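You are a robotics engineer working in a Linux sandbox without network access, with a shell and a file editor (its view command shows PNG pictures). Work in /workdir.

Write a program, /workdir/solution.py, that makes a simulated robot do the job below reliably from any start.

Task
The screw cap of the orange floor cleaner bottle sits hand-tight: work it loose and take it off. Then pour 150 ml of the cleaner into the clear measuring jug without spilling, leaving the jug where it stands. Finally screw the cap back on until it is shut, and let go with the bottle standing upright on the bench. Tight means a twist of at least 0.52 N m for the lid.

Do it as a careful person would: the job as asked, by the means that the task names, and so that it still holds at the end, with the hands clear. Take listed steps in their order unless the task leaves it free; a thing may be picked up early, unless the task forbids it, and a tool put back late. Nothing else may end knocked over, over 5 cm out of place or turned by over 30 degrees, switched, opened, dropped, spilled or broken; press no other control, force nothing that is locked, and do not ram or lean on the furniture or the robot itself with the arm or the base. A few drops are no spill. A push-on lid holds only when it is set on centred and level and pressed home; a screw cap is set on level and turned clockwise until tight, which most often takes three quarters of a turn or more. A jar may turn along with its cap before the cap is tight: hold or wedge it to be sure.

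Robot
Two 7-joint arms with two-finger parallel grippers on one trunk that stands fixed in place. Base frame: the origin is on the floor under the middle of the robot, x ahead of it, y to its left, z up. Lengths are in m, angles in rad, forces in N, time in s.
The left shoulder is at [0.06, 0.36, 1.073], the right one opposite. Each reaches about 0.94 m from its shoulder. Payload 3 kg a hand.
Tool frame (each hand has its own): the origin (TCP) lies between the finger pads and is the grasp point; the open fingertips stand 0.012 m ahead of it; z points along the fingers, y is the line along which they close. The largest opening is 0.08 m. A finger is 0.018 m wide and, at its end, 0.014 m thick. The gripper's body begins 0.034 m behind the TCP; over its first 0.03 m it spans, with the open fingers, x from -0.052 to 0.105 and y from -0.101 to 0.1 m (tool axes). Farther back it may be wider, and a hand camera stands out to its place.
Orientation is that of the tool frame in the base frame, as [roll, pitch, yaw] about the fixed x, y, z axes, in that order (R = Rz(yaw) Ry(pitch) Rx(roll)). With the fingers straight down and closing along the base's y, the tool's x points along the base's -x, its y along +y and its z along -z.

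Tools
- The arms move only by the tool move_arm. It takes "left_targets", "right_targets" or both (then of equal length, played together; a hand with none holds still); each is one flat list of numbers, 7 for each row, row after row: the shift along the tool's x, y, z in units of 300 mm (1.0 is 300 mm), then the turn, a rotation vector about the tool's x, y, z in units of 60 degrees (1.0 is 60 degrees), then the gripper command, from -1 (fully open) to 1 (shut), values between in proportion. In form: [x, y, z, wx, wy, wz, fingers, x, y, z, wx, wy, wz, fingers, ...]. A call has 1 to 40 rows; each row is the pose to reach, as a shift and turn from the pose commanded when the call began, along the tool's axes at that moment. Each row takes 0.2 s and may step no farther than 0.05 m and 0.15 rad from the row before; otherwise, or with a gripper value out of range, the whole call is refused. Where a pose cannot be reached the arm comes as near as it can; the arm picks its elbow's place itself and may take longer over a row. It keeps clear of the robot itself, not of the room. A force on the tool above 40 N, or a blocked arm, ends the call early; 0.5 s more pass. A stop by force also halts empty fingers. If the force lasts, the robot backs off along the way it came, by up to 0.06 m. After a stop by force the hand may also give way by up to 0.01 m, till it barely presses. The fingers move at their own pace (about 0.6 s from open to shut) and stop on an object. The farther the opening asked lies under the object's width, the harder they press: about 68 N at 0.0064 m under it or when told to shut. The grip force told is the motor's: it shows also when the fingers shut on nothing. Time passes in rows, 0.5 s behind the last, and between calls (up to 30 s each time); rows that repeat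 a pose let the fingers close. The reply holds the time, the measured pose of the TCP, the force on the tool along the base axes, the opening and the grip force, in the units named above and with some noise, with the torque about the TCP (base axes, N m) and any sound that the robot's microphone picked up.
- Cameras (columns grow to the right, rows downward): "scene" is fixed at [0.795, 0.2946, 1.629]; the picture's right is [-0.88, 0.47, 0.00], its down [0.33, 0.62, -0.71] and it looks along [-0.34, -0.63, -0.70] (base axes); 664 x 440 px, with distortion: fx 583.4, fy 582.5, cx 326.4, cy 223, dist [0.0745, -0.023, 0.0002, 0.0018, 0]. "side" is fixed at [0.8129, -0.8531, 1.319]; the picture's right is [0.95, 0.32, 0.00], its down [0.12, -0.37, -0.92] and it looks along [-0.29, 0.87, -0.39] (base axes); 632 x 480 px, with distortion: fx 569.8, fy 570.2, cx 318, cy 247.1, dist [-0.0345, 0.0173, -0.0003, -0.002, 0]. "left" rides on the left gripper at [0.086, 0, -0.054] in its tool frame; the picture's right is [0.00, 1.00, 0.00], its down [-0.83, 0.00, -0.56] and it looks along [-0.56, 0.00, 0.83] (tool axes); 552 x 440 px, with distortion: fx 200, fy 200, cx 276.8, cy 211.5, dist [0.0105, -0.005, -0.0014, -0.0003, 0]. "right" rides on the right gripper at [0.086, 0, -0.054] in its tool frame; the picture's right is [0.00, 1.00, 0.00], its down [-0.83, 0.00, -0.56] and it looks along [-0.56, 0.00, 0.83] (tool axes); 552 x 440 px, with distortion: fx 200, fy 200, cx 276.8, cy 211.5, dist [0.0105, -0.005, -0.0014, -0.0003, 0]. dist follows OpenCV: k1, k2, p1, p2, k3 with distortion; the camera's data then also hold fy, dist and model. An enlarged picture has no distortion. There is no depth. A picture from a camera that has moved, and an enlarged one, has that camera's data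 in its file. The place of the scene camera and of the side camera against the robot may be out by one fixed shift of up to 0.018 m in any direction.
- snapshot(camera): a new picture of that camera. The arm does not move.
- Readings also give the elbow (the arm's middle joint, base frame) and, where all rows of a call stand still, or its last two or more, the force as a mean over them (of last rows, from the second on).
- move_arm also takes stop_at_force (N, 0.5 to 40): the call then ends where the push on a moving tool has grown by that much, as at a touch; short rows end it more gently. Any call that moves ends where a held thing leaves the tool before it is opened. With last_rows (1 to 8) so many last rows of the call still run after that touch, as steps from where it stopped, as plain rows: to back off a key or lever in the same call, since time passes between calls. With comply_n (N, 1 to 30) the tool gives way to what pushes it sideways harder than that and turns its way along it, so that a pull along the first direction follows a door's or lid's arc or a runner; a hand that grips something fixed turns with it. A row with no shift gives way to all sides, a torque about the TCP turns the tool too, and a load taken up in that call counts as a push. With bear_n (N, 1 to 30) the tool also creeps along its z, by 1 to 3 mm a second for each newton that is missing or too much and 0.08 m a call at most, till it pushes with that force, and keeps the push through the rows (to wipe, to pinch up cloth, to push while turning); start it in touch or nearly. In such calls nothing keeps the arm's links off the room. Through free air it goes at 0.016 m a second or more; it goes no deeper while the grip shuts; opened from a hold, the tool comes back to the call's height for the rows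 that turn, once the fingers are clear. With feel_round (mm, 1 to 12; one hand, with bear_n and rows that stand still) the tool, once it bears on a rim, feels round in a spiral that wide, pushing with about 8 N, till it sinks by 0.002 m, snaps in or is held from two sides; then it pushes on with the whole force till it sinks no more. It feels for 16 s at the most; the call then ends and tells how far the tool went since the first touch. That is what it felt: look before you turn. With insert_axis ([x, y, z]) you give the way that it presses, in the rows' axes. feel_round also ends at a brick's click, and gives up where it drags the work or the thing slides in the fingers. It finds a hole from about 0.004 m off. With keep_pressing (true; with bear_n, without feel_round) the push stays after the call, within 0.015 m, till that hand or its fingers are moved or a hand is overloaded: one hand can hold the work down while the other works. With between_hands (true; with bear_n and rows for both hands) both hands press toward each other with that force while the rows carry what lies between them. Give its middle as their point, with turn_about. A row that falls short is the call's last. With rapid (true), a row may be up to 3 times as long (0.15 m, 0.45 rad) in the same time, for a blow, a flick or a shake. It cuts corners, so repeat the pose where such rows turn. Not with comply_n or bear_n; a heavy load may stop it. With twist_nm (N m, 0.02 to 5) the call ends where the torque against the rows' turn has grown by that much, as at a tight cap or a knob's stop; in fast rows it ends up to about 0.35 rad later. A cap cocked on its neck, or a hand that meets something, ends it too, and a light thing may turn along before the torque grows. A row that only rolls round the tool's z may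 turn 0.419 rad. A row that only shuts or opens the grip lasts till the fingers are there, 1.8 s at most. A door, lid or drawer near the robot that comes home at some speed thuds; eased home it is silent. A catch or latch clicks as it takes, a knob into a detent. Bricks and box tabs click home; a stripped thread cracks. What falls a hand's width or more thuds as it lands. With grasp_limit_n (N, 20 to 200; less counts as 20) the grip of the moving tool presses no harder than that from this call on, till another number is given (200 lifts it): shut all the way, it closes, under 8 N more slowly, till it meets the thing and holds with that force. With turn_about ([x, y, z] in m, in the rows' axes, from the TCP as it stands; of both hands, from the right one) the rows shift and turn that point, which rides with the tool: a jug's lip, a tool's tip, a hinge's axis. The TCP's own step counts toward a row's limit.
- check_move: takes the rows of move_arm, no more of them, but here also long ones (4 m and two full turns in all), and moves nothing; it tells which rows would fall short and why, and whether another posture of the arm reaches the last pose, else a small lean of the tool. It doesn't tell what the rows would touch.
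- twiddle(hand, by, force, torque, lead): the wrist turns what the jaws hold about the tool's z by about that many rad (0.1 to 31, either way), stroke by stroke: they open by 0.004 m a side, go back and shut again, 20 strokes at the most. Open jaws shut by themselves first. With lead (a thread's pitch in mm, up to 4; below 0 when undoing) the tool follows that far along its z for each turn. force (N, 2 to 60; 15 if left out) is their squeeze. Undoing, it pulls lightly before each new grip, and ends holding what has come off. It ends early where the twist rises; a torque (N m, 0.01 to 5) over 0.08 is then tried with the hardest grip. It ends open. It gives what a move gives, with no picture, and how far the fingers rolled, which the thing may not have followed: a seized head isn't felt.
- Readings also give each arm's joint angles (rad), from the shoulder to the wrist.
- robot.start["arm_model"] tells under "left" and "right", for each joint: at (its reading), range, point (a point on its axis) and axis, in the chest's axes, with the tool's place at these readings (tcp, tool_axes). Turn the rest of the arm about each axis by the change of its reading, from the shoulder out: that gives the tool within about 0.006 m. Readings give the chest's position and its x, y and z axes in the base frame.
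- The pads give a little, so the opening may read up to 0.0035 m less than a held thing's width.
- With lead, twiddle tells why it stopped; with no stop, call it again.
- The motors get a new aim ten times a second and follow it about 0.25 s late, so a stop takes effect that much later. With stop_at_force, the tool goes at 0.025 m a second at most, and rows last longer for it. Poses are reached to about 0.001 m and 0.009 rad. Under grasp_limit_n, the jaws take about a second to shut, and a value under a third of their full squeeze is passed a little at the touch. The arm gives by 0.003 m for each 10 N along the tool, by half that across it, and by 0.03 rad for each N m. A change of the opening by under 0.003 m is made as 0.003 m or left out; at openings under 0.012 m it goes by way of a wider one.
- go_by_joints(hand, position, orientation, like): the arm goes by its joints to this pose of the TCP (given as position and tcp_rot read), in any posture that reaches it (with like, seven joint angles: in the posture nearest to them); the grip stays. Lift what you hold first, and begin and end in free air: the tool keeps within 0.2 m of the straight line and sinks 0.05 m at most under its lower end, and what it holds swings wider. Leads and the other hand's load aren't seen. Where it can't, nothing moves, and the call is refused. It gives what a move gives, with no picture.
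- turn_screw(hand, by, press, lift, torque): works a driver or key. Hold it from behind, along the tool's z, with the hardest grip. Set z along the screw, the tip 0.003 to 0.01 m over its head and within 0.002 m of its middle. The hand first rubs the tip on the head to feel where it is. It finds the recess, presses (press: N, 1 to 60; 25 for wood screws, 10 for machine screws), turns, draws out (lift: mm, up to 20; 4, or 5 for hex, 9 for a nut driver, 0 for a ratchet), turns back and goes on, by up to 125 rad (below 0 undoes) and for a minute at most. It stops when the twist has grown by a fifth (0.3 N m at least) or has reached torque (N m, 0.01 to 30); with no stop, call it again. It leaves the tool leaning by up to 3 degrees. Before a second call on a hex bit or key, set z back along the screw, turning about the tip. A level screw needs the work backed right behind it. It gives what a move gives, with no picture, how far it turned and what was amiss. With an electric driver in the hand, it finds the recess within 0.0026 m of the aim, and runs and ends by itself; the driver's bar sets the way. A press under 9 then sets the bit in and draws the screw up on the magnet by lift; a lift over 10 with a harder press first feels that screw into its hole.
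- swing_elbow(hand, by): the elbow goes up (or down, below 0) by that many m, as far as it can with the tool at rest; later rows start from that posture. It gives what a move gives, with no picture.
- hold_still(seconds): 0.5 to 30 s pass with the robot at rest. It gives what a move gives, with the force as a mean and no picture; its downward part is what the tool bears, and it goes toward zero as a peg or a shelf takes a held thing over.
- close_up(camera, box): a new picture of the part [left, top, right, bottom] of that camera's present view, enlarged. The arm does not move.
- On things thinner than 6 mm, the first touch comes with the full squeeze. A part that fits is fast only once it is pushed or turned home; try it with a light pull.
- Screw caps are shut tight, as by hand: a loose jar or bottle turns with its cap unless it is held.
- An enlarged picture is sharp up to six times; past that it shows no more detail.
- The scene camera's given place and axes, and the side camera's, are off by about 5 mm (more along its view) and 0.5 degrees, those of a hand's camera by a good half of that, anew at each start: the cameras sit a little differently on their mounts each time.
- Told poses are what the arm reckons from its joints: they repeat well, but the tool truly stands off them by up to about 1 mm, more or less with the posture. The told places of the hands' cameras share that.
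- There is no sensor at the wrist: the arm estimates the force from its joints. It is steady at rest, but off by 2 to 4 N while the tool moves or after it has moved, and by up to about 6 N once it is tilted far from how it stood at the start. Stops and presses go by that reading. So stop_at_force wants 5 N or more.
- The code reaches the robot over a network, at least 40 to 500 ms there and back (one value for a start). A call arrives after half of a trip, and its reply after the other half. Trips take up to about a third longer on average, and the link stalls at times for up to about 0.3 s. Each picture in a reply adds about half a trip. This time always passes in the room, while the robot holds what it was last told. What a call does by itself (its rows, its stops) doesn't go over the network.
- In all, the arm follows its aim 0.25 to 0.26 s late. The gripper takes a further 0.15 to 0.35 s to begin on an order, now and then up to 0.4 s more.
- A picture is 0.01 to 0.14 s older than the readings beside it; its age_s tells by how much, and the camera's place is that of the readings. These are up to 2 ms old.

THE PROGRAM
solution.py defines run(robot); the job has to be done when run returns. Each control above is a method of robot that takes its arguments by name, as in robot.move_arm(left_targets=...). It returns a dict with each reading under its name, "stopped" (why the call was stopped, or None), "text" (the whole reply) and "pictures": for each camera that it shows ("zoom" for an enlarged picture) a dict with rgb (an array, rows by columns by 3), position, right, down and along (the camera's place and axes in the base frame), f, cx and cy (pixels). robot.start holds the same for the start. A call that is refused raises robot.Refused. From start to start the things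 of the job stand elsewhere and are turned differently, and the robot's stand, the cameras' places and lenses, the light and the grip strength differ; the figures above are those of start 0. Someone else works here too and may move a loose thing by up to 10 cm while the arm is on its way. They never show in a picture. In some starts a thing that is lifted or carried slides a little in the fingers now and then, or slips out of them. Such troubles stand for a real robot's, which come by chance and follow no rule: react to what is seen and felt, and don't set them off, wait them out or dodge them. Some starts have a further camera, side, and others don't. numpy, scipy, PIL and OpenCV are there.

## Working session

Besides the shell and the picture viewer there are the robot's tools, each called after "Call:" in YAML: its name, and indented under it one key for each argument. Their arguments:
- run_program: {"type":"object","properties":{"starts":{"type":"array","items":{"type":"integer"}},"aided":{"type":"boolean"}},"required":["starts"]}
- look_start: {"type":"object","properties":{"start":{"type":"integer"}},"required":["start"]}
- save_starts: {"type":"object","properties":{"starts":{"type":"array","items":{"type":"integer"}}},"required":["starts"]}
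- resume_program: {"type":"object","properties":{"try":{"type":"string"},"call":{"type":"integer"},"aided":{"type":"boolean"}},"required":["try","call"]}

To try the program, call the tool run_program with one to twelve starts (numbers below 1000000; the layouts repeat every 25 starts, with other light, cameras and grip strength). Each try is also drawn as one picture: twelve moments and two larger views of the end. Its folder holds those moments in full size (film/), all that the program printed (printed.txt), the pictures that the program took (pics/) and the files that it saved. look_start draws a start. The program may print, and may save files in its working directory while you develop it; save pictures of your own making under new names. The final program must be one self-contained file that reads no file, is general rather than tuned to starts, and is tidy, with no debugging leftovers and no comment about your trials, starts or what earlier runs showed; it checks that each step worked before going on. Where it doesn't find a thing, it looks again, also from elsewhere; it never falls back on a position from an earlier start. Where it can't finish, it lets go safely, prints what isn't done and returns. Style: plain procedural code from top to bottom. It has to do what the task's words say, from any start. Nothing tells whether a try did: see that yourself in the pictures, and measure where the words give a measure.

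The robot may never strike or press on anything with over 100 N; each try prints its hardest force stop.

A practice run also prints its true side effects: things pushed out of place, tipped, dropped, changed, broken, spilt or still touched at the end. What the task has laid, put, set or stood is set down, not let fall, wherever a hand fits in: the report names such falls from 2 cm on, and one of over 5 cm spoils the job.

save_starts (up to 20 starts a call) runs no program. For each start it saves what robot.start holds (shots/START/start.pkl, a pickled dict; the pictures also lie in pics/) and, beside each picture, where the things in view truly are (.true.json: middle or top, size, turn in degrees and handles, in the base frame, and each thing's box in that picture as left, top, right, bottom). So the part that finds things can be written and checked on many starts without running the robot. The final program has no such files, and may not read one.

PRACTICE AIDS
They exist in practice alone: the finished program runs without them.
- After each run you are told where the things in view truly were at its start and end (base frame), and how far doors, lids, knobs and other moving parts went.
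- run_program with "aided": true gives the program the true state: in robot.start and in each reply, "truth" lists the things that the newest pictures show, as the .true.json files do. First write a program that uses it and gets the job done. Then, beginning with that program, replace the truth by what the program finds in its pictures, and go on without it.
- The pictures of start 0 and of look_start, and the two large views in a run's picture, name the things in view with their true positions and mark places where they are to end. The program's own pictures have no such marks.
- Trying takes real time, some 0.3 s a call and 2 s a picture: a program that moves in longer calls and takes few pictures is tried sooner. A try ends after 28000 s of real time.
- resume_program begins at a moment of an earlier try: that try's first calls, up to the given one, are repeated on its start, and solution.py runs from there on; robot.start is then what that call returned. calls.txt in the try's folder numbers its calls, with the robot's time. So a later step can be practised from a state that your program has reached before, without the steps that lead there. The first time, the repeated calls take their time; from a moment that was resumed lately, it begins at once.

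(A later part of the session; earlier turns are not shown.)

```bash
cd /workdir && sed -n 420,830p solution.py
```

```text
             + 0.3 * (sample(orange, project(view, cap)) - sample(orange, project(view, around))).mean(1))
    return places[score.argmax()], float(score.max())


def spot_cap(view, places):
    """Of the places, the one where a patch of orange has the cap's size; and how well."""
    orange = np.clip((orangeness(view) - 0.3) / 0.25, 0, 1)
    angle = np.linspace(0, 2 * np.pi, 12, endpoint=False)
    circle = np.c_[np.cos(angle), np.sin(angle), 0 * angle] @ view["axes"].T
    middle = places[:, None] + 0.014 * UP
    inner, rim, around = (sample(orange, project(view, middle + radius * circle)) for radius in (0.011, 0.0165, 0.029))
    score = (np.maximum(inner, rim) - around).mean(1)
    return places[score.argmax()], float(score.max())


def is_hollow(view, place):
    """Whether the cap standing at place shows its dark inner wall instead of its top."""
    top = above(place, CAP_H)
    bearings = heading_of(top - view["position"]) + np.linspace(-0.9, 0.9, 9)
    far_side = np.array([ahead(bearing) for bearing in bearings])
    inside = top + np.linspace(0.003, 0.012, 6)[:, None, None] * far_side
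    rim = top + 0.018 * np.r_[far_side, -far_side]
    inside, rim = (np.median(sample(view["colour"][..., 0], project(view, points))) for points in (inside, rim))
    return inside < 0.78 * rim


def fit_standing(view, solid, guesses, reach):
    """The best fit of a thing that stands on the bench, from any of the guessed poses."""
    fits = [fit_pose([view], solid, guess, [reach, reach, 0.002], [0, 0, 0.5], reach) for guess in guesses]
    pose, share, _ = max(fits, key=lambda fit: fit[1])
    return upright(pose[0], (yaw_of(pose) + np.pi / 2) % np.pi - np.pi / 2), share


def fit_held_bottle(view, bottle, grip):
    """The open bottle's pose, and how well it fits; it may have sunk in the fingers or swung about grip."""
    fits = []
    for swing in (0.0, 0.2, -0.2, 0.4, -0.4):
        for sunk in np.arange(7) * 0.02:
            spin, pivot = turn([0.0, swing, 0.0]), grip + sunk * UP
            pose, share, _ = fit_pose([view], OPEN_BOTTLE, chain(bottle, (grip - spin @ pivot, spin)),
                                      [0.005, 0.001, 0.01], [0.005, 0.1, 0.02], 0.015, pivot=pivot)
            if share > 0.8:
                return pose, share
            fits.append((pose, share))
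    return max(fits, key=lambda fit: fit[1] + 0.15 * (fit is fits[0]))


def liquid(jug, depth):
    top = JUG_FLOOR_R + JUG_TAPER * depth
    return rings([(0, JUG_FLOOR_R, JUG_FLOOR_R, 2), (depth, top, top, 2)]) + jug + JUG_FLOOR_Z * UP


def millilitres(depth):
    flare = JUG_TAPER * depth
    return 1e6 * np.pi * depth * (JUG_FLOOR_R ** 2 + JUG_FLOOR_R * flare + flare ** 2 / 3)


def read_jug(view, empty, jug):
    """How much the jug holds (ml), by what has grown dark since the picture of it empty."""
    dark = np.log((empty["colour"][..., 0] + 0.02) / (view["colour"][..., 0] + 0.02))
    dark = np.clip(dark - np.median(dark), 0, 0.6)
    blue = np.log((view["colour"][..., 2] + 0.02) / (empty["colour"][..., 2] + 0.02))
    wet = (dark > 0.25) & (dark + blue - np.median(blue) > 0.1)
    depths = np.arange(0.0, 0.05, 0.002)
    areas = []
    for depth in depths:
        cover = np.zeros(dark.shape, np.uint8)
        cv2.fillConvexPoly(cover, cv2.convexHull(project(view, liquid(jug, depth).reshape(-1, 3)).astype(np.int32)), 1)
        areas.append((cover.sum(), dark[cover > 0].sum() - 0.25 * cover.sum(), wet[cover > 0].sum()))
    area, gain, wet_area = np.array(areas, float).T
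    if wet_area[-1] < 0.5 * area[0] and gain.max() < 0.1 * area[0]:
        return 25 * wet_area[-1] / area[0]
    guess = [*jug, max(depths[gain.argmax()], 0.004)]
    values, _ = fit_outline([view], [dark], lambda values, view: (view, liquid(values[:3], values[3])),
                            guess, [0.008, 0.008, 0.004, 0.008], 0.006)
    return millilitres(max(values[3], 0.002))


# ---------------------------------------------------------------- finding the things

def bench_places(edge, step):
    return grid([edge + 0.18, 0.0], [0.17, 0.62], step)


def sight_jug(robot, hand, guess, least=0.4):
    """The jug's place from a close look around guess, or None."""
    view = look(robot, hand, above(guess, JUG_H / 2), 0.14)
    place, _ = spot_jug(view, grid(guess, 0.024, 0.003), 0.002)
    place, score = spot_jug(view, grid(place, 0.004, 0.001), 0.001)
    return place if score > least else None


def find_jug(robot, hand, edge, viewpoints):
    for viewpoint in viewpoints:
        travel(robot, hand, *viewpoint)
        view = look(robot, hand)
        places = bench_places(edge, 0.005)
        for _ in range(3):
            guess, _ = spot_jug(view, places, 0.003)
            place = sight_jug(robot, hand, guess)
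            if place is not None:
                return place
            places = places[np.linalg.norm(places - guess, axis=1) > 0.04]
    raise Trouble("the jug is not to be seen")


def sight_bottle(robot, bottle, solid=SHUT_BOTTLE, reach=0.012):
    """The standing bottle's pose from a close look where it should be, or None."""
    view = look(robot, "left", above(bottle[0], 0.17), 0.14)
    pose, share = fit_standing(view, solid, [bottle], reach)
    return pose if share > 0.6 else None


def find_bottle(robot, edge):
    """Look for the standing bottle from where the left hand is, then from other places."""
    for y in (None, 0.22, 0.45, 0.02):
        if y is not None:
            rise(robot, "left", 0.36)
            travel(robot, "left", [0.58, y, 1.2], tool_axes(0.0, 1.4))
        guess, score = spot_bottle(look(robot, "left"), bench_places(edge, 0.006))
        if score > 0.5:
            view = look(robot, "left", above(guess, 0.14), 0.2)
            pose, share = fit_standing(view, SHUT_BOTTLE, [upright(guess, k * np.pi / 4) for k in range(4)], 0.02)
            if share > 0.65:
                return pose
    raise Trouble("the bottle is not to be seen standing on the bench")


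def find_cap(robot, edge, station):
    """Look for the cap on the bench, from over where it should be and then from other places."""
    places = bench_places(edge, 0.004)
    for y, heading in ((0.25, -1.5), (0.4, -1.5), (0.15, -2.6), (0.0, 0.0), (0.0, 1.2)):
        rise(robot, "left", 0.31)
        move(robot, "left", above(station + [0.0, y, 0.0], 0.33), tool_axes(heading, DOWN))
        seen, score = spot_cap(look(robot, "left"), places[places[:, 1] > station[1] - 0.22])
        if score > 0.45:
            return seen
    raise Trouble("the cap is not to be seen on the bench")


def sight_cap(robot, guess):
    """From a close look: the cap's place on the bench and the way that its top faces; or None.

    The two ends of a cap on its side are not told apart.
    """
    view = look(robot, "left", above(guess, CAP_H / 2), 0.06)
    standing, share = fit_standing(view, CAP, [upright(guess)], 0.012)
    lying, other = fit_standing(view, LYING_CAP, [upright(guess, k * np.pi / 4) for k in range(4)], 0.012)
    if max(share, other) < 0.7:
        return None
    if other > share + 0.05:
        return lying[0], lying[1][:, 0]
    return standing[0], -UP if is_hollow(view, standing[0]) else UP


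def sight_held_cap(robot):
    """The cap's pose between the downward fingers, toward whose tips it may have slid."""
    position, axes = AIM["left"]
    view = look(robot, "left", position - 0.01 * UP, 0.05)
    level = turn((heading_of(axes[:, 1]) - np.pi / 2) * UP)
    fits = [fit_pose([view], CAP, (position - depth * UP, level), [0.003, 0.0003, 0.004], [0.005, 0.15, 0], 0.008,
                     pivot=depth * UP) for depth in (CAP_GRIP_Z, CAP_GRIP_Z + 0.013)]
    cap, share, _ = max(fits, key=lambda fit: fit[1] + 0.1 * (fit is fits[0]))
    return cap if share > 0.4 else (position - CAP_GRIP_Z * UP, level)


def seat_of(bottle):
    return bottle[0] + CAP_SEAT_Z * bottle[1][:, 2]


def look_from_both_sides(robot, seat):
    views = []
    rise(robot, "left", 0.31)
    for heading in (1.2, -1.2):
        travel(robot, "left", above(seat, 0.31), tool_axes(heading, DOWN))
        views.append(look(robot, "left", above(seat, 0.195), 0.1))
    return views


def fit_neck(views, bottle, solid):
    """The bottle's pose, exact at its neck, and the error of the camera's mount, which two sides give away."""
    pose, share, error = fit_pose(views, solid, bottle, [0.006, 0.006, 0.0003], [0.008, 0.008, 0.1], 0.008,
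                                  pivot=CAP_SEAT_Z * UP, mount=1.0)
    if share < 0.5:
        raise Trouble("the bottle's neck is not where it should be")
    return pose, error


def fit_cap_on_neck(views, seat):
    """The middle of the cap's lower rim, if the cap is on the neck or rests on its mouth; else None."""
    pose, share, _ = max((fit_pose(views, CAP, (seat + lift * UP, np.eye(3)), 0.005, 0.0, 0.007)
                          for lift in (0.001, 0.02)), key=lambda fit: fit[1])
    return pose[0] if share > 0.5 and pose[0][2] > seat[2] - 0.004 else None


def survey(robot):
    """Look the bench over; gives its front edge, the jug's place and the bottle's pose."""
    for hand in ("right", "left") if AIM["left"][0][1] > 0.2 else ("left", "right"):
        travel(robot, hand, [0.6, 0.22 if hand == "left" else -0.25, 1.2], tool_axes(0.0, 1.4))
        learn_camera(robot, hand)
    edge = front_edge(look(robot, "right"))
    jug = find_jug(robot, "right", edge, [([x, y, 1.2], tool_axes(0.0, 1.4))
                                          for x, y in ((0.6, -0.25), (0.68, -0.05), (0.68, -0.45))])
    return edge, jug, find_bottle(robot, edge)


# ---------------------------------------------------------------- the bottle

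def turn_right_hand_level(robot):
    """Bring the right arm into the posture, fingers level and camera up, in which it can pour."""
    travel(robot, "right", [0.6, -0.25, 1.2], tool_axes(0.0, 1.4))
    angles = Rotation.from_matrix(tool_axes(-0.8, 0.07, np.pi)).as_euler("xyz")
    reply = read_pose(robot.go_by_joints(hand="right", position=[0.55, -0.35, 1.12], orientation=angles.tolist(),
                                         like=[1.0, 0.6, -0.8, 2.1, -1.6, 0.95, -0.5]), "right")
    if reply["stopped"]:
        raise Trouble(f"the right arm was stopped: {reply['stopped']}")


def station_for(edge, jug):
    """Where both hands reach the bottle, clear of the jug."""
    return above([edge + 0.085, np.clip(jug[1] + 0.3, 0.1, 0.23)])


def cap_grasp(bottle):
    """The left hand's pose on the shut cap; the farther off it is, the more the hand leans."""
    out = bottle[0] - LEFT_SHOULDER
    pitch = np.interp(np.linalg.norm(out), [0.745, 0.746, 0.8, 0.85, 0.9, 0.93], np.radians([90, 80, 70, 57, 42, 33]))
    return above(bottle[0], CAP_SEAT_Z + CAP_H / 2 + 0.001), tool_axes(heading_of(out), pitch)


def draw_back(robot, hand, distance):
    position, axes = AIM[hand]
    travel(robot, hand, position - distance * axes[:, 2] + 0.3 * distance * np.hypot(*axes[:2, 2]) * UP, step=0.02)


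def take_by_cap(robot, bottle):
    """Shut the left hand on the cap, looking on the way. Gives the bottle's pose, or None with the hand clear."""
    for distance in (0.09, 0.045):
        position, axes = cap_grasp(bottle)
        hover = position - distance * axes[:, 2] + 0.3 * distance * np.hypot(*axes[:2, 2]) * UP
        if distance > 0.05:
            rise(robot, "left", 0.34)
            travel(robot, "left", above(hover, max(0.34, hover[2] - BENCH_Z)), axes)
        travel(robot, "left", hover, axes)
        bottle = sight_bottle(robot, bottle)
        if bottle is None:
            return None
    position, _ = cap_grasp(bottle)
    if not move(robot, "left", position, step=0.008, stop_at_force=8)["stopped"]:
        seen = sight_bottle(robot, bottle)
        if seen is not None and apart(seen[0], position) < 0.008 and holds_cap(robot):
            return seen
    set_fingers(robot, "left", OPEN)
    draw_back(robot, "left", 0.08)
    return None


def leave_bottle(robot, bottle):
    """Take the left hand off the standing bottle; a cap that follows a finger is rubbed off first. Gives its pose."""
    position, axes = AIM["left"]
    set_fingers(robot, "left", OPEN)
    for _ in range(5):
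        seen = sight_bottle(robot, bottle, reach=0.02)
        if seen is not None and (abs((seen[0] - position) @ axes[:, 1]) < 0.018 or apart(seen[0], position) > 0.035):
            break
        feel_down(robot, "left", AIM["left"][0][2] - position[2] + 0.008, 25)
        move(robot, "left", position + 0.01 * UP, step=0.005)
    draw_back(robot, "left", 0.08)
    return seen or bottle


def carry_by_cap(robot, bottle, station):
    """Carry the bottle just over the bench to the station, turn it as far as the wrist allows, and let go.

    The way goes in short legs, and ends early where the hand no longer bears the bottle's weight.
    """
    turnable = np.pi if AIM["left"][1][2, 2] < -0.99 else 0.4
    yaw = yaw_of(bottle)
    corners = [upright(bottle[0], yaw, 0.013), upright([bottle[0][0], max(bottle[0][1], station[1])], yaw, 0.013),
               upright(station, yaw, 0.013), upright(station, yaw - np.clip(yaw, -turnable, turnable), 0.013)]
    grip = chain(inverse(bottle), AIM["left"])
    unladen = robot.hold_still(seconds=0.5)["left_contact_force"][2]
    for goal in [pose for start, end in zip([bottle] + corners, corners) for pose in line(start, end, 0.04, 0.9)]:
        reply = move(robot, "left", *chain(goal, grip), step=0.015)
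        if reply["stopped"] or reply["left_contact_force"][2] > unladen - 1:
            break
    if not reply["stopped"]:
        feel_down(robot, "left", 0.018, 6)
    bottle = chain(AIM["left"], inverse(grip))
    return leave_bottle(robot, upright(bottle[0], yaw_of(bottle)))


def body_grasp(bottle, short=0.0):
    return chain(bottle, (BODY_GRIP - [short, 0.0, 0.0], tool_axes(0.0, 0.0, np.pi)))


def still_there(robot, bottle):
    seen = sight_bottle(robot, bottle)
    return seen is not None and apart(seen[0], bottle[0]) < 0.006


def take_by_body(robot, bottle):
    """Shut the right hand on the bottle's flat sides, the left watching. Tells whether it holds it."""
    position, axes = body_grasp(bottle, short=0.006)
    back = -ahead(yaw_of(bottle))
    travel(robot, "right", position + 0.17 * back + 0.15 * UP, axes)
    travel(robot, "right", position + 0.08 * back)
    if (still_there(robot, bottle) and not move(robot, "right", position, step=0.01, stop_at_force=8)["stopped"]
            and still_there(robot, bottle) and holds_body(robot, HARD_N)):
        GRIP["right"] = chain(inverse(bottle), AIM["right"])
        return True
    set_fingers(robot, "right", OPEN)
    travel(robot, "right", position + 0.09 * back, step=0.02)
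    travel(robot, "right", position + 0.17 * back + 0.15 * UP)
    return False


def secure_bottle(robot, edge, jug, bottle):
    """Stand the bottle at the station and take it in the right hand; gives its pose."""
    station = station_for(edge, jug)
    for _ in range(10):
        if apart(bottle[0], station) < 0.02 and abs(yaw_of(bottle)) < 0.15:
            rise(robot, "left", 0.31)
            travel(robot, "left", above(bottle[0], 0.31), tool_axes(1.2, DOWN))
            bottle = sight_bottle(robot, bottle)
            if bottle is not None and take_by_body(robot, bottle):
                return bottle
            bottle = None
        else:
            bottle = take_by_cap(robot, bottle)
            if bottle is not None:
                bottle = sight_bottle(robot, carry_by_cap(robot, bottle, station))
        if bottle is None:
            bottle = find_bottle(robot, edge)
    raise Trouble("the bottle could not be brought into the right hand")


def held_bottle():
    return chain(AIM["right"], inverse(GRIP["right"]))


def carry_bottle(robot, bottle):
    travel(robot, "right", *chain(bottle, GRIP["right"]), step=0.025)


def sight_grip(robot):
    """Look how the open bottle lies in the right hand; gives how far it has slid or swung there, as a length."""
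    bottle = held_bottle()
    position, axes = AIM["left"]
    for higher in (0.0, 0.04, 0.08):
        if higher:
            move(robot, "left", position + higher * (UP - 0.7 * axes[:, 2]))
        view = without_hand(look(robot, "left", bottle[0] + 0.11 * bottle[1][:, 2], 0.19), "right")
        pose, share = fit_held_bottle(view, bottle, GRIP["right"][0])
        if share > 0.4:
            break
    else:
        raise Trouble("the bottle is not to be seen in the right hand")
    if higher:
        travel(robot, "left", position, axes)
    GRIP["right"] = chain(inverse(pose), AIM["right"])
    swung = turn_between(tool_axes(0.0, 0.0, np.pi), GRIP["right"][1])
    return float(np.linalg.norm(np.r_[(GRIP["right"][0] - BODY_GRIP) * [1, 0, 1 / 3], 0.03 * swung]))


def stand_by(robot, station):
    """The left hand to where it sees the bottle's flat side at the station."""
    rise(robot, "left", 0.34)
    travel(robot, "left", above(station + [0.02, 0.22, 0.0], 0.36), tool_axes(-1.5, 1.0))


def grip_anew(robot, force):
    """Let the bottle settle on the bench and take it again, deep in the hand; gives its pose."""
    bottle = upright(held_bottle()[0], yaw_of(held_bottle()))
    set_fingers(robot, "right", OPEN)
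    for short in (0.006, 0.0):
        robot.hold_still(seconds=0.5)
        bottle = sight_bottle(robot, bottle, OPEN_BOTTLE) or sight_bottle(robot, bottle, OPEN_BOTTLE, reach=0.04)
        if bottle is None:
            raise Trouble("the bottle does not stand between the right hand's fingers")
        travel(robot, "right", *body_grasp(bottle, short), step=0.008, swing=0.05)
    if not holds_body(robot, force):
        raise Trouble("the right hand finds no bottle")
    GRIP["right"] = chain(inverse(bottle), AIM["right"])
    return bottle


def stand_bottle(robot, station):
    """Set the open bottle down upright at the station, looking how it lies in the hand on the way."""
    stand_by(robot, station)
    if apart(held_bottle()[0], station) > 0.05:
        carry_bottle(robot, upright(station, 0.0, CARRY_Z))
    touched = False
    for _ in range(8):
        if not holds_body(robot):
            return
        sight_grip(robot)
        height = held_bottle()[0][2] - BENCH_Z
        if touched and height < 0.006:
            return
        move(robot, "right", *chain(upright(station, 0.0, max(height, 0.005)), GRIP["right"]), step=0.01)
        touched = feel_down(robot, "right", height + 0.015 if height < 0.09 else height - 0.06, 8)
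    raise Trouble("the bottle does not meet the bench")


def lift_bottle(robot, station):
    """Take the standing bottle anew and lift it higher than the jug; where it slides, stand it down and begin again."""
    stand_by(robot, station)
    for allowed in np.linspace(0.0045, 0.012, 7):
        grip_anew(robot, GENTLE_N)
        for height in (0.03, 0.11, CARRY_Z):
```

```bash
cd /workdir && sed -n 830,1233p solution.py
```

```text
        for height in (0.03, 0.11, CARRY_Z):
            move(robot, "right", above(AIM["right"][0], BODY_GRIP[2] + height), step=0.02)
            if not holds_body(robot) or sight_grip(robot) > allowed:
                break
        else:
            return
        stand_bottle(robot, station)
    raise Trouble("the bottle keeps sliding in the right hand")


# ---------------------------------------------------------------- the cap

def twiddle(robot, **how):
    """Turn the cap stroke by stroke; tells why that ended."""
    return read_pose(robot.twiddle(hand="left", force=30, **how), "left")["stopped"] or ""


def unwind(robot):
    """Roll the left wrist, fingers down, back to the middle of its range."""
    roll = robot.hold_still(seconds=0.5)["left_joint angles"][6]
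    position, axes = AIM["left"]
    shares = np.linspace(0, 1, int(abs(roll) / 0.13) + 2)[1:]
    play(robot, "left", [(position, axes @ turn(share * roll * UP)) for share in shares])


def reach_round_cap(robot, rim):
    """Lower the open left hand round the cap on the bottle; tells whether it got there."""
    travel(robot, "left", rim + 0.055 * UP, tool_axes(-0.6, DOWN))
    return not move(robot, "left", rim + CAP_GRIP_Z * UP, step=0.008, stop_at_force=8)["stopped"]


def leave_cap(robot):
    """Open the left hand, no wider than needed, and take it up. Turns and dips free a cap that clings to a finger."""
    position = AIM["left"][0]
    set_fingers(robot, "left", AJAR)
    for force in (10, 18, 26, 32) if position[2] > BENCH_Z + 0.2 else ():
        move(robot, "left", AIM["left"][0], AIM["left"][1] @ turn(0.3 * UP), swing=0.06, twist_nm=0.5)
        if not move(robot, "left", position + 0.025 * UP, step=0.004, stop_at_force=force)["stopped"]:
            break
        move(robot, "left", position - 0.011 * UP, step=0.004, stop_at_force=force + 6)
    rise(robot, "left", 0.31, step=0.01)
    set_fingers(robot, "left", OPEN)
    unwind(robot)


def study_cap(robot, bottle):
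    """Calibrate the left camera on the shut cap, from far and near; gives the bottle's pose and the cap's rim."""
    views = look_from_both_sides(robot, seat_of(bottle))
    bottle, _ = fit_neck(views, bottle, SHUT_BOTTLE)
    reach_round_cap(robot, seat_of(bottle))
    near = look(robot, "left", above(bottle[0], 0.22), 0.06)
    bottle, CAMERA["left"]["error"] = fit_neck(views + [near], bottle, SHUT_BOTTLE)
    rim = fit_cap_on_neck([remounted(view, CAMERA["left"]["error"]) for view in views], seat_of(bottle))
    if rim is None:
        raise Trouble("the cap is not to be seen on the bottle")
    return bottle, rim


def unscrew(robot, rim):
    """Work the cap loose and lift it off the neck; tells whether the hand still has it."""
    for _ in range(4):
        if reach_round_cap(robot, rim) and holds_cap(robot, HARD_N):
            move(robot, "left", AIM["left"][0], AIM["left"][1] @ turn(-0.7 * UP), swing=0.08)
            if ("come off" in twiddle(robot, by=-14, lead=-3) and holds_cap(robot)
                    and carry_cap(robot, above(rim, OVER_NECK_Z), step=0.006)):
                unwind(robot)
                return True
        leave_cap(robot)
        rim = fit_cap_on_neck(look_from_both_sides(robot, rim), above(rim, CAP_SEAT_Z))
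        if rim is None:
            return False
    raise Trouble("the cap does not come off")


def carry_cap(robot, position, axes=None, step=0.03):
    """Tells whether the cap arrived in the hand; if not, the hand is left open."""
    if not move(robot, "left", position, axes, step)["stopped"] and holds_cap(robot):
        return True
    set_fingers(robot, "left", OPEN)
    return False


def wipe_finger(robot, heading):
    """Rub off on the bench a cap that clings to an open finger."""
    move(robot, "left", above(AIM["left"][0], 0.03), tool_axes(heading, DOWN - 0.3))
    feel_down(robot, "left", 0.018, 5)
    move(robot, "left", AIM["left"][0] - 0.02 * ahead(heading), step=0.005)


def lay_cap(robot, spot, heading, pitch):
    """Set the cap down on the bench, and feel whether it has left the fingers."""
    axes = tool_axes(heading, pitch)
    if carry_cap(robot, above(spot, AIM["left"][0][2] - BENCH_Z), axes) and carry_cap(robot, above(spot, 0.042)):
        for attempt in range(4):
            feel_down(robot, "left", AIM["left"][0][2] - BENCH_Z - 0.012, 5)
            set_fingers(robot, "left", OPEN)
            if attempt:
                wipe_finger(robot, heading)
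            move(robot, "left", AIM["left"][0] + 0.04 * UP, axes, step=0.01)
            if not holds_cap(robot):
                break
        set_fingers(robot, "left", OPEN)
    rise(robot, "left", 0.12)
    move(robot, "left", AIM["left"][0], tool_axes(heading, DOWN))


def cap_handling(edge, place, top):
    """The left hand's heading and pitch for taking the cap as it lies, and for laying it down again.

    The hand leans out for a cap that is far off. It tips one that is not upright over by a quarter turn.
    """
    standing = top[2] > 0.5
    if min(0.76 - apart(place, LEFT_SHOULDER), edge + 0.19 - place[0]) < (0.0 if standing else 0.04):
        return (heading_of(place - LEFT_SHOULDER) - np.pi, DOWN + 0.75), (-2.7, DOWN + 0.75)
    if standing:
        return OVER_CAP, OVER_CAP
    return ((heading_of(top) + 0.9) % np.pi - 0.9 - np.pi, DOWN - 0.37), (-2.7, DOWN + 1.05)


def hover_over_cap(robot, edge, place, heading, pitch):
    """Bring the open left hand down toward the cap; gives what a close look shows from there."""
    rise(robot, "left", 0.31)
    for way in (OVER_CAP[0], heading):
        move(robot, "left", above([edge + 0.085, place[1]], 0.31), tool_axes(way, DOWN))
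    axes = tool_axes(heading, pitch)
    travel(robot, "left", above(place, CAP_GRIP_Z) - 0.075 * axes[:, 2], axes)
    return sight_cap(robot, place)


def pick_cap(robot, edge, place, heading, pitch):
    """Take the cap up from the bench; tells whether the hand has it."""
    height = CAP_GRIP_Z if pitch == DOWN else 0.018
    seen = hover_over_cap(robot, edge, place, heading, pitch)
    if seen is not None:
        travel(robot, "left", above(seen[0], height) - 0.04 * AIM["left"][1][:, 2])
        seen = sight_cap(robot, seen[0])
    if seen is None:
        return False
    for attempt in range(3):
        if attempt:  # it has slid toward the fingertips
            feel_down(robot, "left", 0.09, 5)
            set_fingers(robot, "left", OPEN)
        move(robot, "left", above(seen[0], height), step=0.006, stop_at_force=8)
        holds_cap(robot)
        if not carry_cap(robot, above(seen[0], 0.1), step=0.015):
            return False
        if pitch != DOWN or sight_held_cap(robot)[0][2] > AIM["left"][0][2] - CAP_GRIP_Z - 0.006:
            break
    return True


def ready_cap(robot, edge, station):
    """See to it that the cap stands upright, within reach and clear of the station; gives its place."""
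    for _ in range(12):
        place = find_cap(robot, edge, station)
        seen = hover_over_cap(robot, edge, place, *cap_handling(edge, place, UP)[0])
        if seen is None:
            continue
        place = seen[0]
        take, lay = cap_handling(edge, *seen)
        if take == OVER_CAP and place[1] > station[1] + 0.16:
            return place
        if pick_cap(robot, edge, place, *take):
            lay_cap(robot, station + CAP_SPOT * [lay == OVER_CAP, 1, 1], *lay)
    raise Trouble("the cap cannot be stood upright on the bench")


def set_cap_on(robot, seat):
    """Bring the cap over the neck and slide it on, centred and level, however it lies in the fingers."""
    for _ in range(3):
        if not carry_cap(robot, above(seat, OVER_NECK_Z), tool_axes(-0.6, DOWN), step=0.01):
            return
        cap = sight_held_cap(robot)
        on_neck = chain(upright(seat, yaw_of(cap), CAP_SEAT_Z), chain(inverse(cap), AIM["left"]))
        if not carry_cap(robot, on_neck[0] + 0.028 * UP, on_neck[1], step=0.005):
            return
        feel_down(robot, "left", 0.03, 6)
        if AIM["left"][0][2] > on_neck[0][2] + 0.008:
            play(robot, "left", [AIM["left"]] * 2, bear_n=8, feel_round=4)
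        if AIM["left"][0][2] < on_neck[0][2] + 0.008:
            return


def fetch_cap(robot, edge, jug):
    """With the bottle in the air by the jug: make the cap ready, stand the bottle down and take the cap up.

    Gives the bottle's pose.
    """
    station = station_for(edge, jug)
    place = ready_cap(robot, edge, station)
    stand_bottle(robot, station)
    bottle = grip_anew(robot, HARD_N)
    bottle, _ = fit_neck(look_from_both_sides(robot, seat_of(bottle)), bottle, OPEN_BOTTLE)
    if pick_cap(robot, edge, place, *OVER_CAP) and carry_cap(robot, above(bottle[0] + BESIDE_NECK, OVER_NECK_Z)):
        set_cap_on(robot, seat_of(bottle))
    return bottle


def close_bottle(robot, edge, jug, shut_height):
    """Screw the cap on till it is tight and as low as when it was shut; gives the bottle's pose."""
    bottle = fetch_cap(robot, edge, jug)
    tight = False
    for _ in range(16):
        leave_cap(robot)
        if tight:
            set_fingers(robot, "right", OPEN)  # lets the bottle settle
            holds_body(robot, HARD_N)
        rim = fit_cap_on_neck(look_from_both_sides(robot, seat_of(bottle)), seat_of(bottle))
        if rim is None:
            tight = False
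            lift_bottle(robot, station_for(edge, jug))
            carry_bottle(robot, tipped(jug, 0))
            bottle = fetch_cap(robot, edge, jug)
        elif tight:
            bottle, tight = upright(rim, yaw_of(bottle)), False
            if rim[2] < shut_height + 0.0015:
                return bottle
            if unscrew(robot, rim):
                set_cap_on(robot, seat_of(bottle))
        elif reach_round_cap(robot, rim):
            if rim[2] < shut_height + 0.008:
                tight = "rose" in twiddle(robot, by=16, lead=3, torque=TIGHT_NM)
            elif holds_cap(robot):
                set_cap_on(robot, seat_of(bottle))
    raise Trouble("the cap does not go back on tight")


# ---------------------------------------------------------------- pouring

def tipped(jug, degrees):
    """The bottle's pose when it is tipped that far to its left, with its lip over the jug."""
    heading = heading_of(jug - RIGHT_SHOULDER) - np.radians(50)
    axes = turn(-np.radians(degrees) * ahead(heading)) @ turn(heading * UP)
    short = np.interp(degrees, [0, 40, 55, 75, 90], [0.08, 0.06, 0.03, 0.02, 0.016])
    height = np.interp(degrees, [0, 40, 55, 75, 85, 95], [CARRY_Z + LIP[2], 0.345, 0.275, 0.195, 0.18, 0.172])
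    return above(jug, height) - short * ahead(heading + np.pi / 2) - axes @ LIP, axes


def tip_through(robot, jug, angles):
    poses = [chain(tipped(jug, angle), GRIP["right"]) for angle in angles]
    reply = play(robot, "right", line(AIM["right"], poses[0], 0.02, 0.08) + poses[1:])
    if reply["stopped"]:
        raise Trouble(f"the right hand was stopped over the jug: {reply['stopped']}")


def tip(robot, jug, degrees, pace=2.5):
    """Tip the bottle on or back to that angle, by pace degrees a row."""
    now = np.degrees(lean_of(held_bottle()))
    tip_through(robot, jug, np.linspace(now, degrees, int(abs(degrees - now) / pace) + 2)[1:])


def watch_pose(edge, jug, high):
    """The left hand's pose, within its reach, from which it sees the jug from above its rim or from its side."""
    x = np.clip(jug[0], edge + 0.09, edge + 0.14)
    eye = above([x, max(jug[1] + 0.25, LEFT_SHOULDER[1] - np.sqrt(0.82 ** 2 - (x - LEFT_SHOULDER[0]) ** 2))])
    if high:
        return above(eye, 0.36), tool_axes(heading_of(jug - eye), 0.9)
    return above(eye, 0.1 + 0.4 * apart(jug, eye)), tool_axes(heading_of(jug - eye), 0.55)


def come_to_jug(robot, edge, jug):
    """Both hands to the jug, wherever it stands by now, with the bottle well held; gives the jug's place."""
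    for allowed in np.linspace(0.006, 0.013, 8):
        carry_bottle(robot, tipped(jug, 0))
        rise(robot, "left", 0.34)
        travel(robot, "left", *watch_pose(edge, jug, True))
        seen = sight_jug(robot, "left", jug)
        if seen is None or apart(seen, jug) > 0.015:
            position, axes = AIM["left"]
            shifts = ([0.0, 0.05, 0.0], [-0.1, 0.1, 0.0], [0.0, 0.2, 0.0])
            jug = find_jug(robot, "left", edge, [(position + shift, axes) for shift in shifts])
            stand_by(robot, station_for(edge, jug))
        elif sight_grip(robot) > allowed:
            stand_bottle(robot, station_for(edge, jug))
            lift_bottle(robot, station_for(edge, jug))
        else:
            travel(robot, "left", *watch_pose(edge, jug, False))
            return jug
    raise Trouble("the bottle cannot be brought over the jug")


def jug_picture(robot, jug):
    robot.hold_still(seconds=0.5)
    return look(robot, "left", above(jug, 0.02), 0.06)


def tip_till_it_runs(robot, jug):
    """Tip the bottle, watching it and the jug, till the first of the cleaner shows.

    Gives that angle and a picture of the empty jug; or None, where the jug or the bottle has shifted.
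    """
    empty = None
    for degrees in np.r_[35, 55, 62, 68:84:3, 84.5:110:1.5]:
        seen = sight_jug(robot, "left", jug, least=0.32)  # from the side its rim hardly shows
        if seen is None or apart(seen, jug) > 0.025 or (degrees > 35 and sight_grip(robot) > 0.015):
            return None
        tip(robot, jug, degrees, pace=2.5 if degrees < 60 else 1.0)
        if degrees < 60:
            empty = jug_picture(robot, jug)
        elif read_jug(jug_picture(robot, jug), empty, jug) > 0.5:
            return degrees, empty
    raise Trouble("nothing comes out of the bottle")


def dose(robot, jug, degrees, empty):
    """Keep a thin stream running till the dose is near, then top it up in short dips; gives the ml."""
    poured = flow = 0.0
    while poured + 1.5 * flow < DOSE_ML - 12 and degrees < 120:
        if flow < 5:
            degrees += 0.5
            tip(robot, jug, degrees)
        before, poured = poured, read_jug(jug_picture(robot, jug), empty, jug)
        flow = max(poured - before, 0)
    tip(robot, jug, degrees - 4)
    for _ in range(20):
        robot.hold_still(seconds=2)
        before, poured = poured, read_jug(jug_picture(robot, jug), empty, jug)
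        if poured > DOSE_ML - 3:
            break
        degrees += 0.3 * (poured < before + 3) + (poured - before) / 50
        tip_through(robot, jug, degrees - np.r_[2.5, 1, np.zeros(int(np.clip((DOSE_ML - poured) / 2, 3, 8))), 2, 4])
    return poured


def pour(robot, edge, jug):
    """Pour the dose and right the bottle again; gives the jug's place and the ml."""
    for _ in range(6):
        jug = come_to_jug(robot, edge, jug)
        try:
            running = tip_till_it_runs(robot, jug)
            if running is not None:
                return jug, dose(robot, jug, *running)
        finally:
            tip(robot, jug, 0)
    raise Trouble("the jug and the bottle do not stay in place")


# ---------------------------------------------------------------- the job

def clear_left_hand(robot, station):
    if FINGERS["left"] == SHUT and holds_cap(robot):
        feel_down(robot, "left", AIM["left"][0][2] - BENCH_Z - 0.013, 6)
    set_fingers(robot, "left", OPEN)
    rise(robot, "left", 0.4)
    if FINGERS["right"] == SHUT:
        stand_by(robot, station)


def clear_right_hand(robot, station):
    if FINGERS["right"] == SHUT and holds_body(robot) and held_bottle()[0][2] > BENCH_Z + 0.004:
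        if held_bottle()[0][2] > BENCH_Z + 0.1:
            carry_bottle(robot, upright(station, 0.0, CARRY_Z))
        feel_down(robot, "right", AIM["right"][0][2] - BENCH_Z - 0.09, 8)
    set_fingers(robot, "right", OPEN)
    if AIM["right"][0][2] < BENCH_Z + 0.2:
        draw_back(robot, "right", 0.1)


def let_go(robot, station):
    """Set down whatever the hands hold and take them away."""
    for clear_hand in (clear_left_hand, clear_right_hand):
        try:
            clear_hand(robot, station)
        except (Trouble, robot.Refused) as trouble:
            print(f"A hand could not be cleared: {trouble}.")


def run(robot):
    for hand in ("left", "right"):
        read_pose(robot.start, hand)
        FINGERS[hand] = OPEN
    undone = ["take the cap off", f"pour {DOSE_ML:.0f} ml", "screw the cap back on"]
    edge = jug = None
    try:
        edge, jug, bottle = survey(robot)
        turn_right_hand_level(robot)
        bottle = secure_bottle(robot, edge, jug, bottle)

        bottle, rim = study_cap(robot, bottle)
        if (unscrew(robot, rim) and carry_cap(robot, above(rim + BESIDE_NECK, OVER_NECK_Z), tool_axes(*OVER_CAP))
                and carry_cap(robot, above(rim + CAP_SPOT, 0.1))):
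            lay_cap(robot, rim + CAP_SPOT, *OVER_CAP)
        undone.remove("take the cap off")

        lift_bottle(robot, bottle[0])
        try:
            jug, poured = pour(robot, edge, jug)
            print(f"The jug holds {poured:.0f} ml.")
            if abs(poured - DOSE_ML) < 15:
                undone.remove(f"pour {DOSE_ML:.0f} ml")
        except (Trouble, robot.Refused) as trouble:
            print(f"Pouring failed: {trouble}.")

        bottle = close_bottle(robot, edge, jug, rim[2])
        undone.remove("screw the cap back on")
        set_fingers(robot, "right", OPEN)
        draw_back(robot, "right", 0.12)
        if sight_bottle(robot, bottle) is None:
            undone.append("leave the bottle standing")
        rise(robot, "left", 0.42)
    except (Trouble, robot.Refused) as trouble:
        print(f"Stopped: {trouble}.")
        let_go(robot, None if jug is None else station_for(edge, jug))
    print("Not done: " + ", ".join(undone) + "." if undone else "Done.")
```

```bash
cd /workdir && ls runs/065_start91410; ls runs/065_start91410/film; cat mont.py
```

```text
calls.txt
film
film.png
pics
printed.txt
solution.py
00_0s.png
01_22s.png
02_44s.png
03_69s.png
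04_110s.png
05_139s.png
06_166s.png
07_208s.png
08_259s.png
09_328s.png
10_390s.png
11_493s.png
import sys,cv2,numpy as np
def mont(files,out,cols=3,w=552,h=440):
    ims=[]
    for f in files:
        im=cv2.imread(f) if isinstance(f,str) else f
        if im is None: im=np.zeros((h,w,3),np.uint8)
        s=min(w/im.shape[1],h/im.shape[0]); im=cv2.resize(im,None,fx=s,fy=s,interpolation=cv2.INTER_AREA if s<1 else cv2.INTER_CUBIC)
        c=np.zeros((h,w,3),np.uint8); c[:min(h,im.shape[0]),:min(w,im.shape[1])]=im[:h,:w]
        if isinstance(f,str): cv2.putText(c,f[-28:],(3,12),0,0.4,(0,255,255),1)
        ims.append(c)
    while len(ims)%cols: ims.append(np.zeros((h,w,3),np.uint8))
    cv2.imwrite(out,np.vstack([np.hstack(ims[i:i+cols]) for i in range(0,len(ims),cols)]))
if __name__=='__main__':
    mont(sys.argv[3:],sys.argv[1],int(sys.argv[2]))
```

```bash
cd /workdir && cmp solution.py runs/065_start91410/solution.py && echo "identical to the file of batch 065"; python3 mont.py m065.png 4 $(for d in runs/065_start*; do ls $d/film/11_*; done); for d in runs/065_start*; do echo $d $(tr '\n' ' ' < $d/printed.txt); done
```

```text
identical to the file of batch 065
runs/065_start91410 The jug holds 147 ml. Done.
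runs/065_start91411 The jug holds 147 ml. Done.
runs/065_start91412 The jug holds 148 ml. Done.
runs/065_start91413 The jug holds 149 ml. Done.
runs/065_start91414 The jug holds 147 ml. Stopped: the cap is not to be seen on the bench. Not done: screw the cap back on.
runs/065_start91415 The jug holds 151 ml. Done.
runs/065_start91416 The jug holds 149 ml. Done.
runs/065_start91417 The jug holds 148 ml. Done.
runs/065_start91418 The jug holds 148 ml. Done.
runs/065_start91419 The jug holds 151 ml. Done.
runs/065_start91420 The jug holds 148 ml. Done.
runs/065_start91421 The jug holds 150 ml. Done.
```

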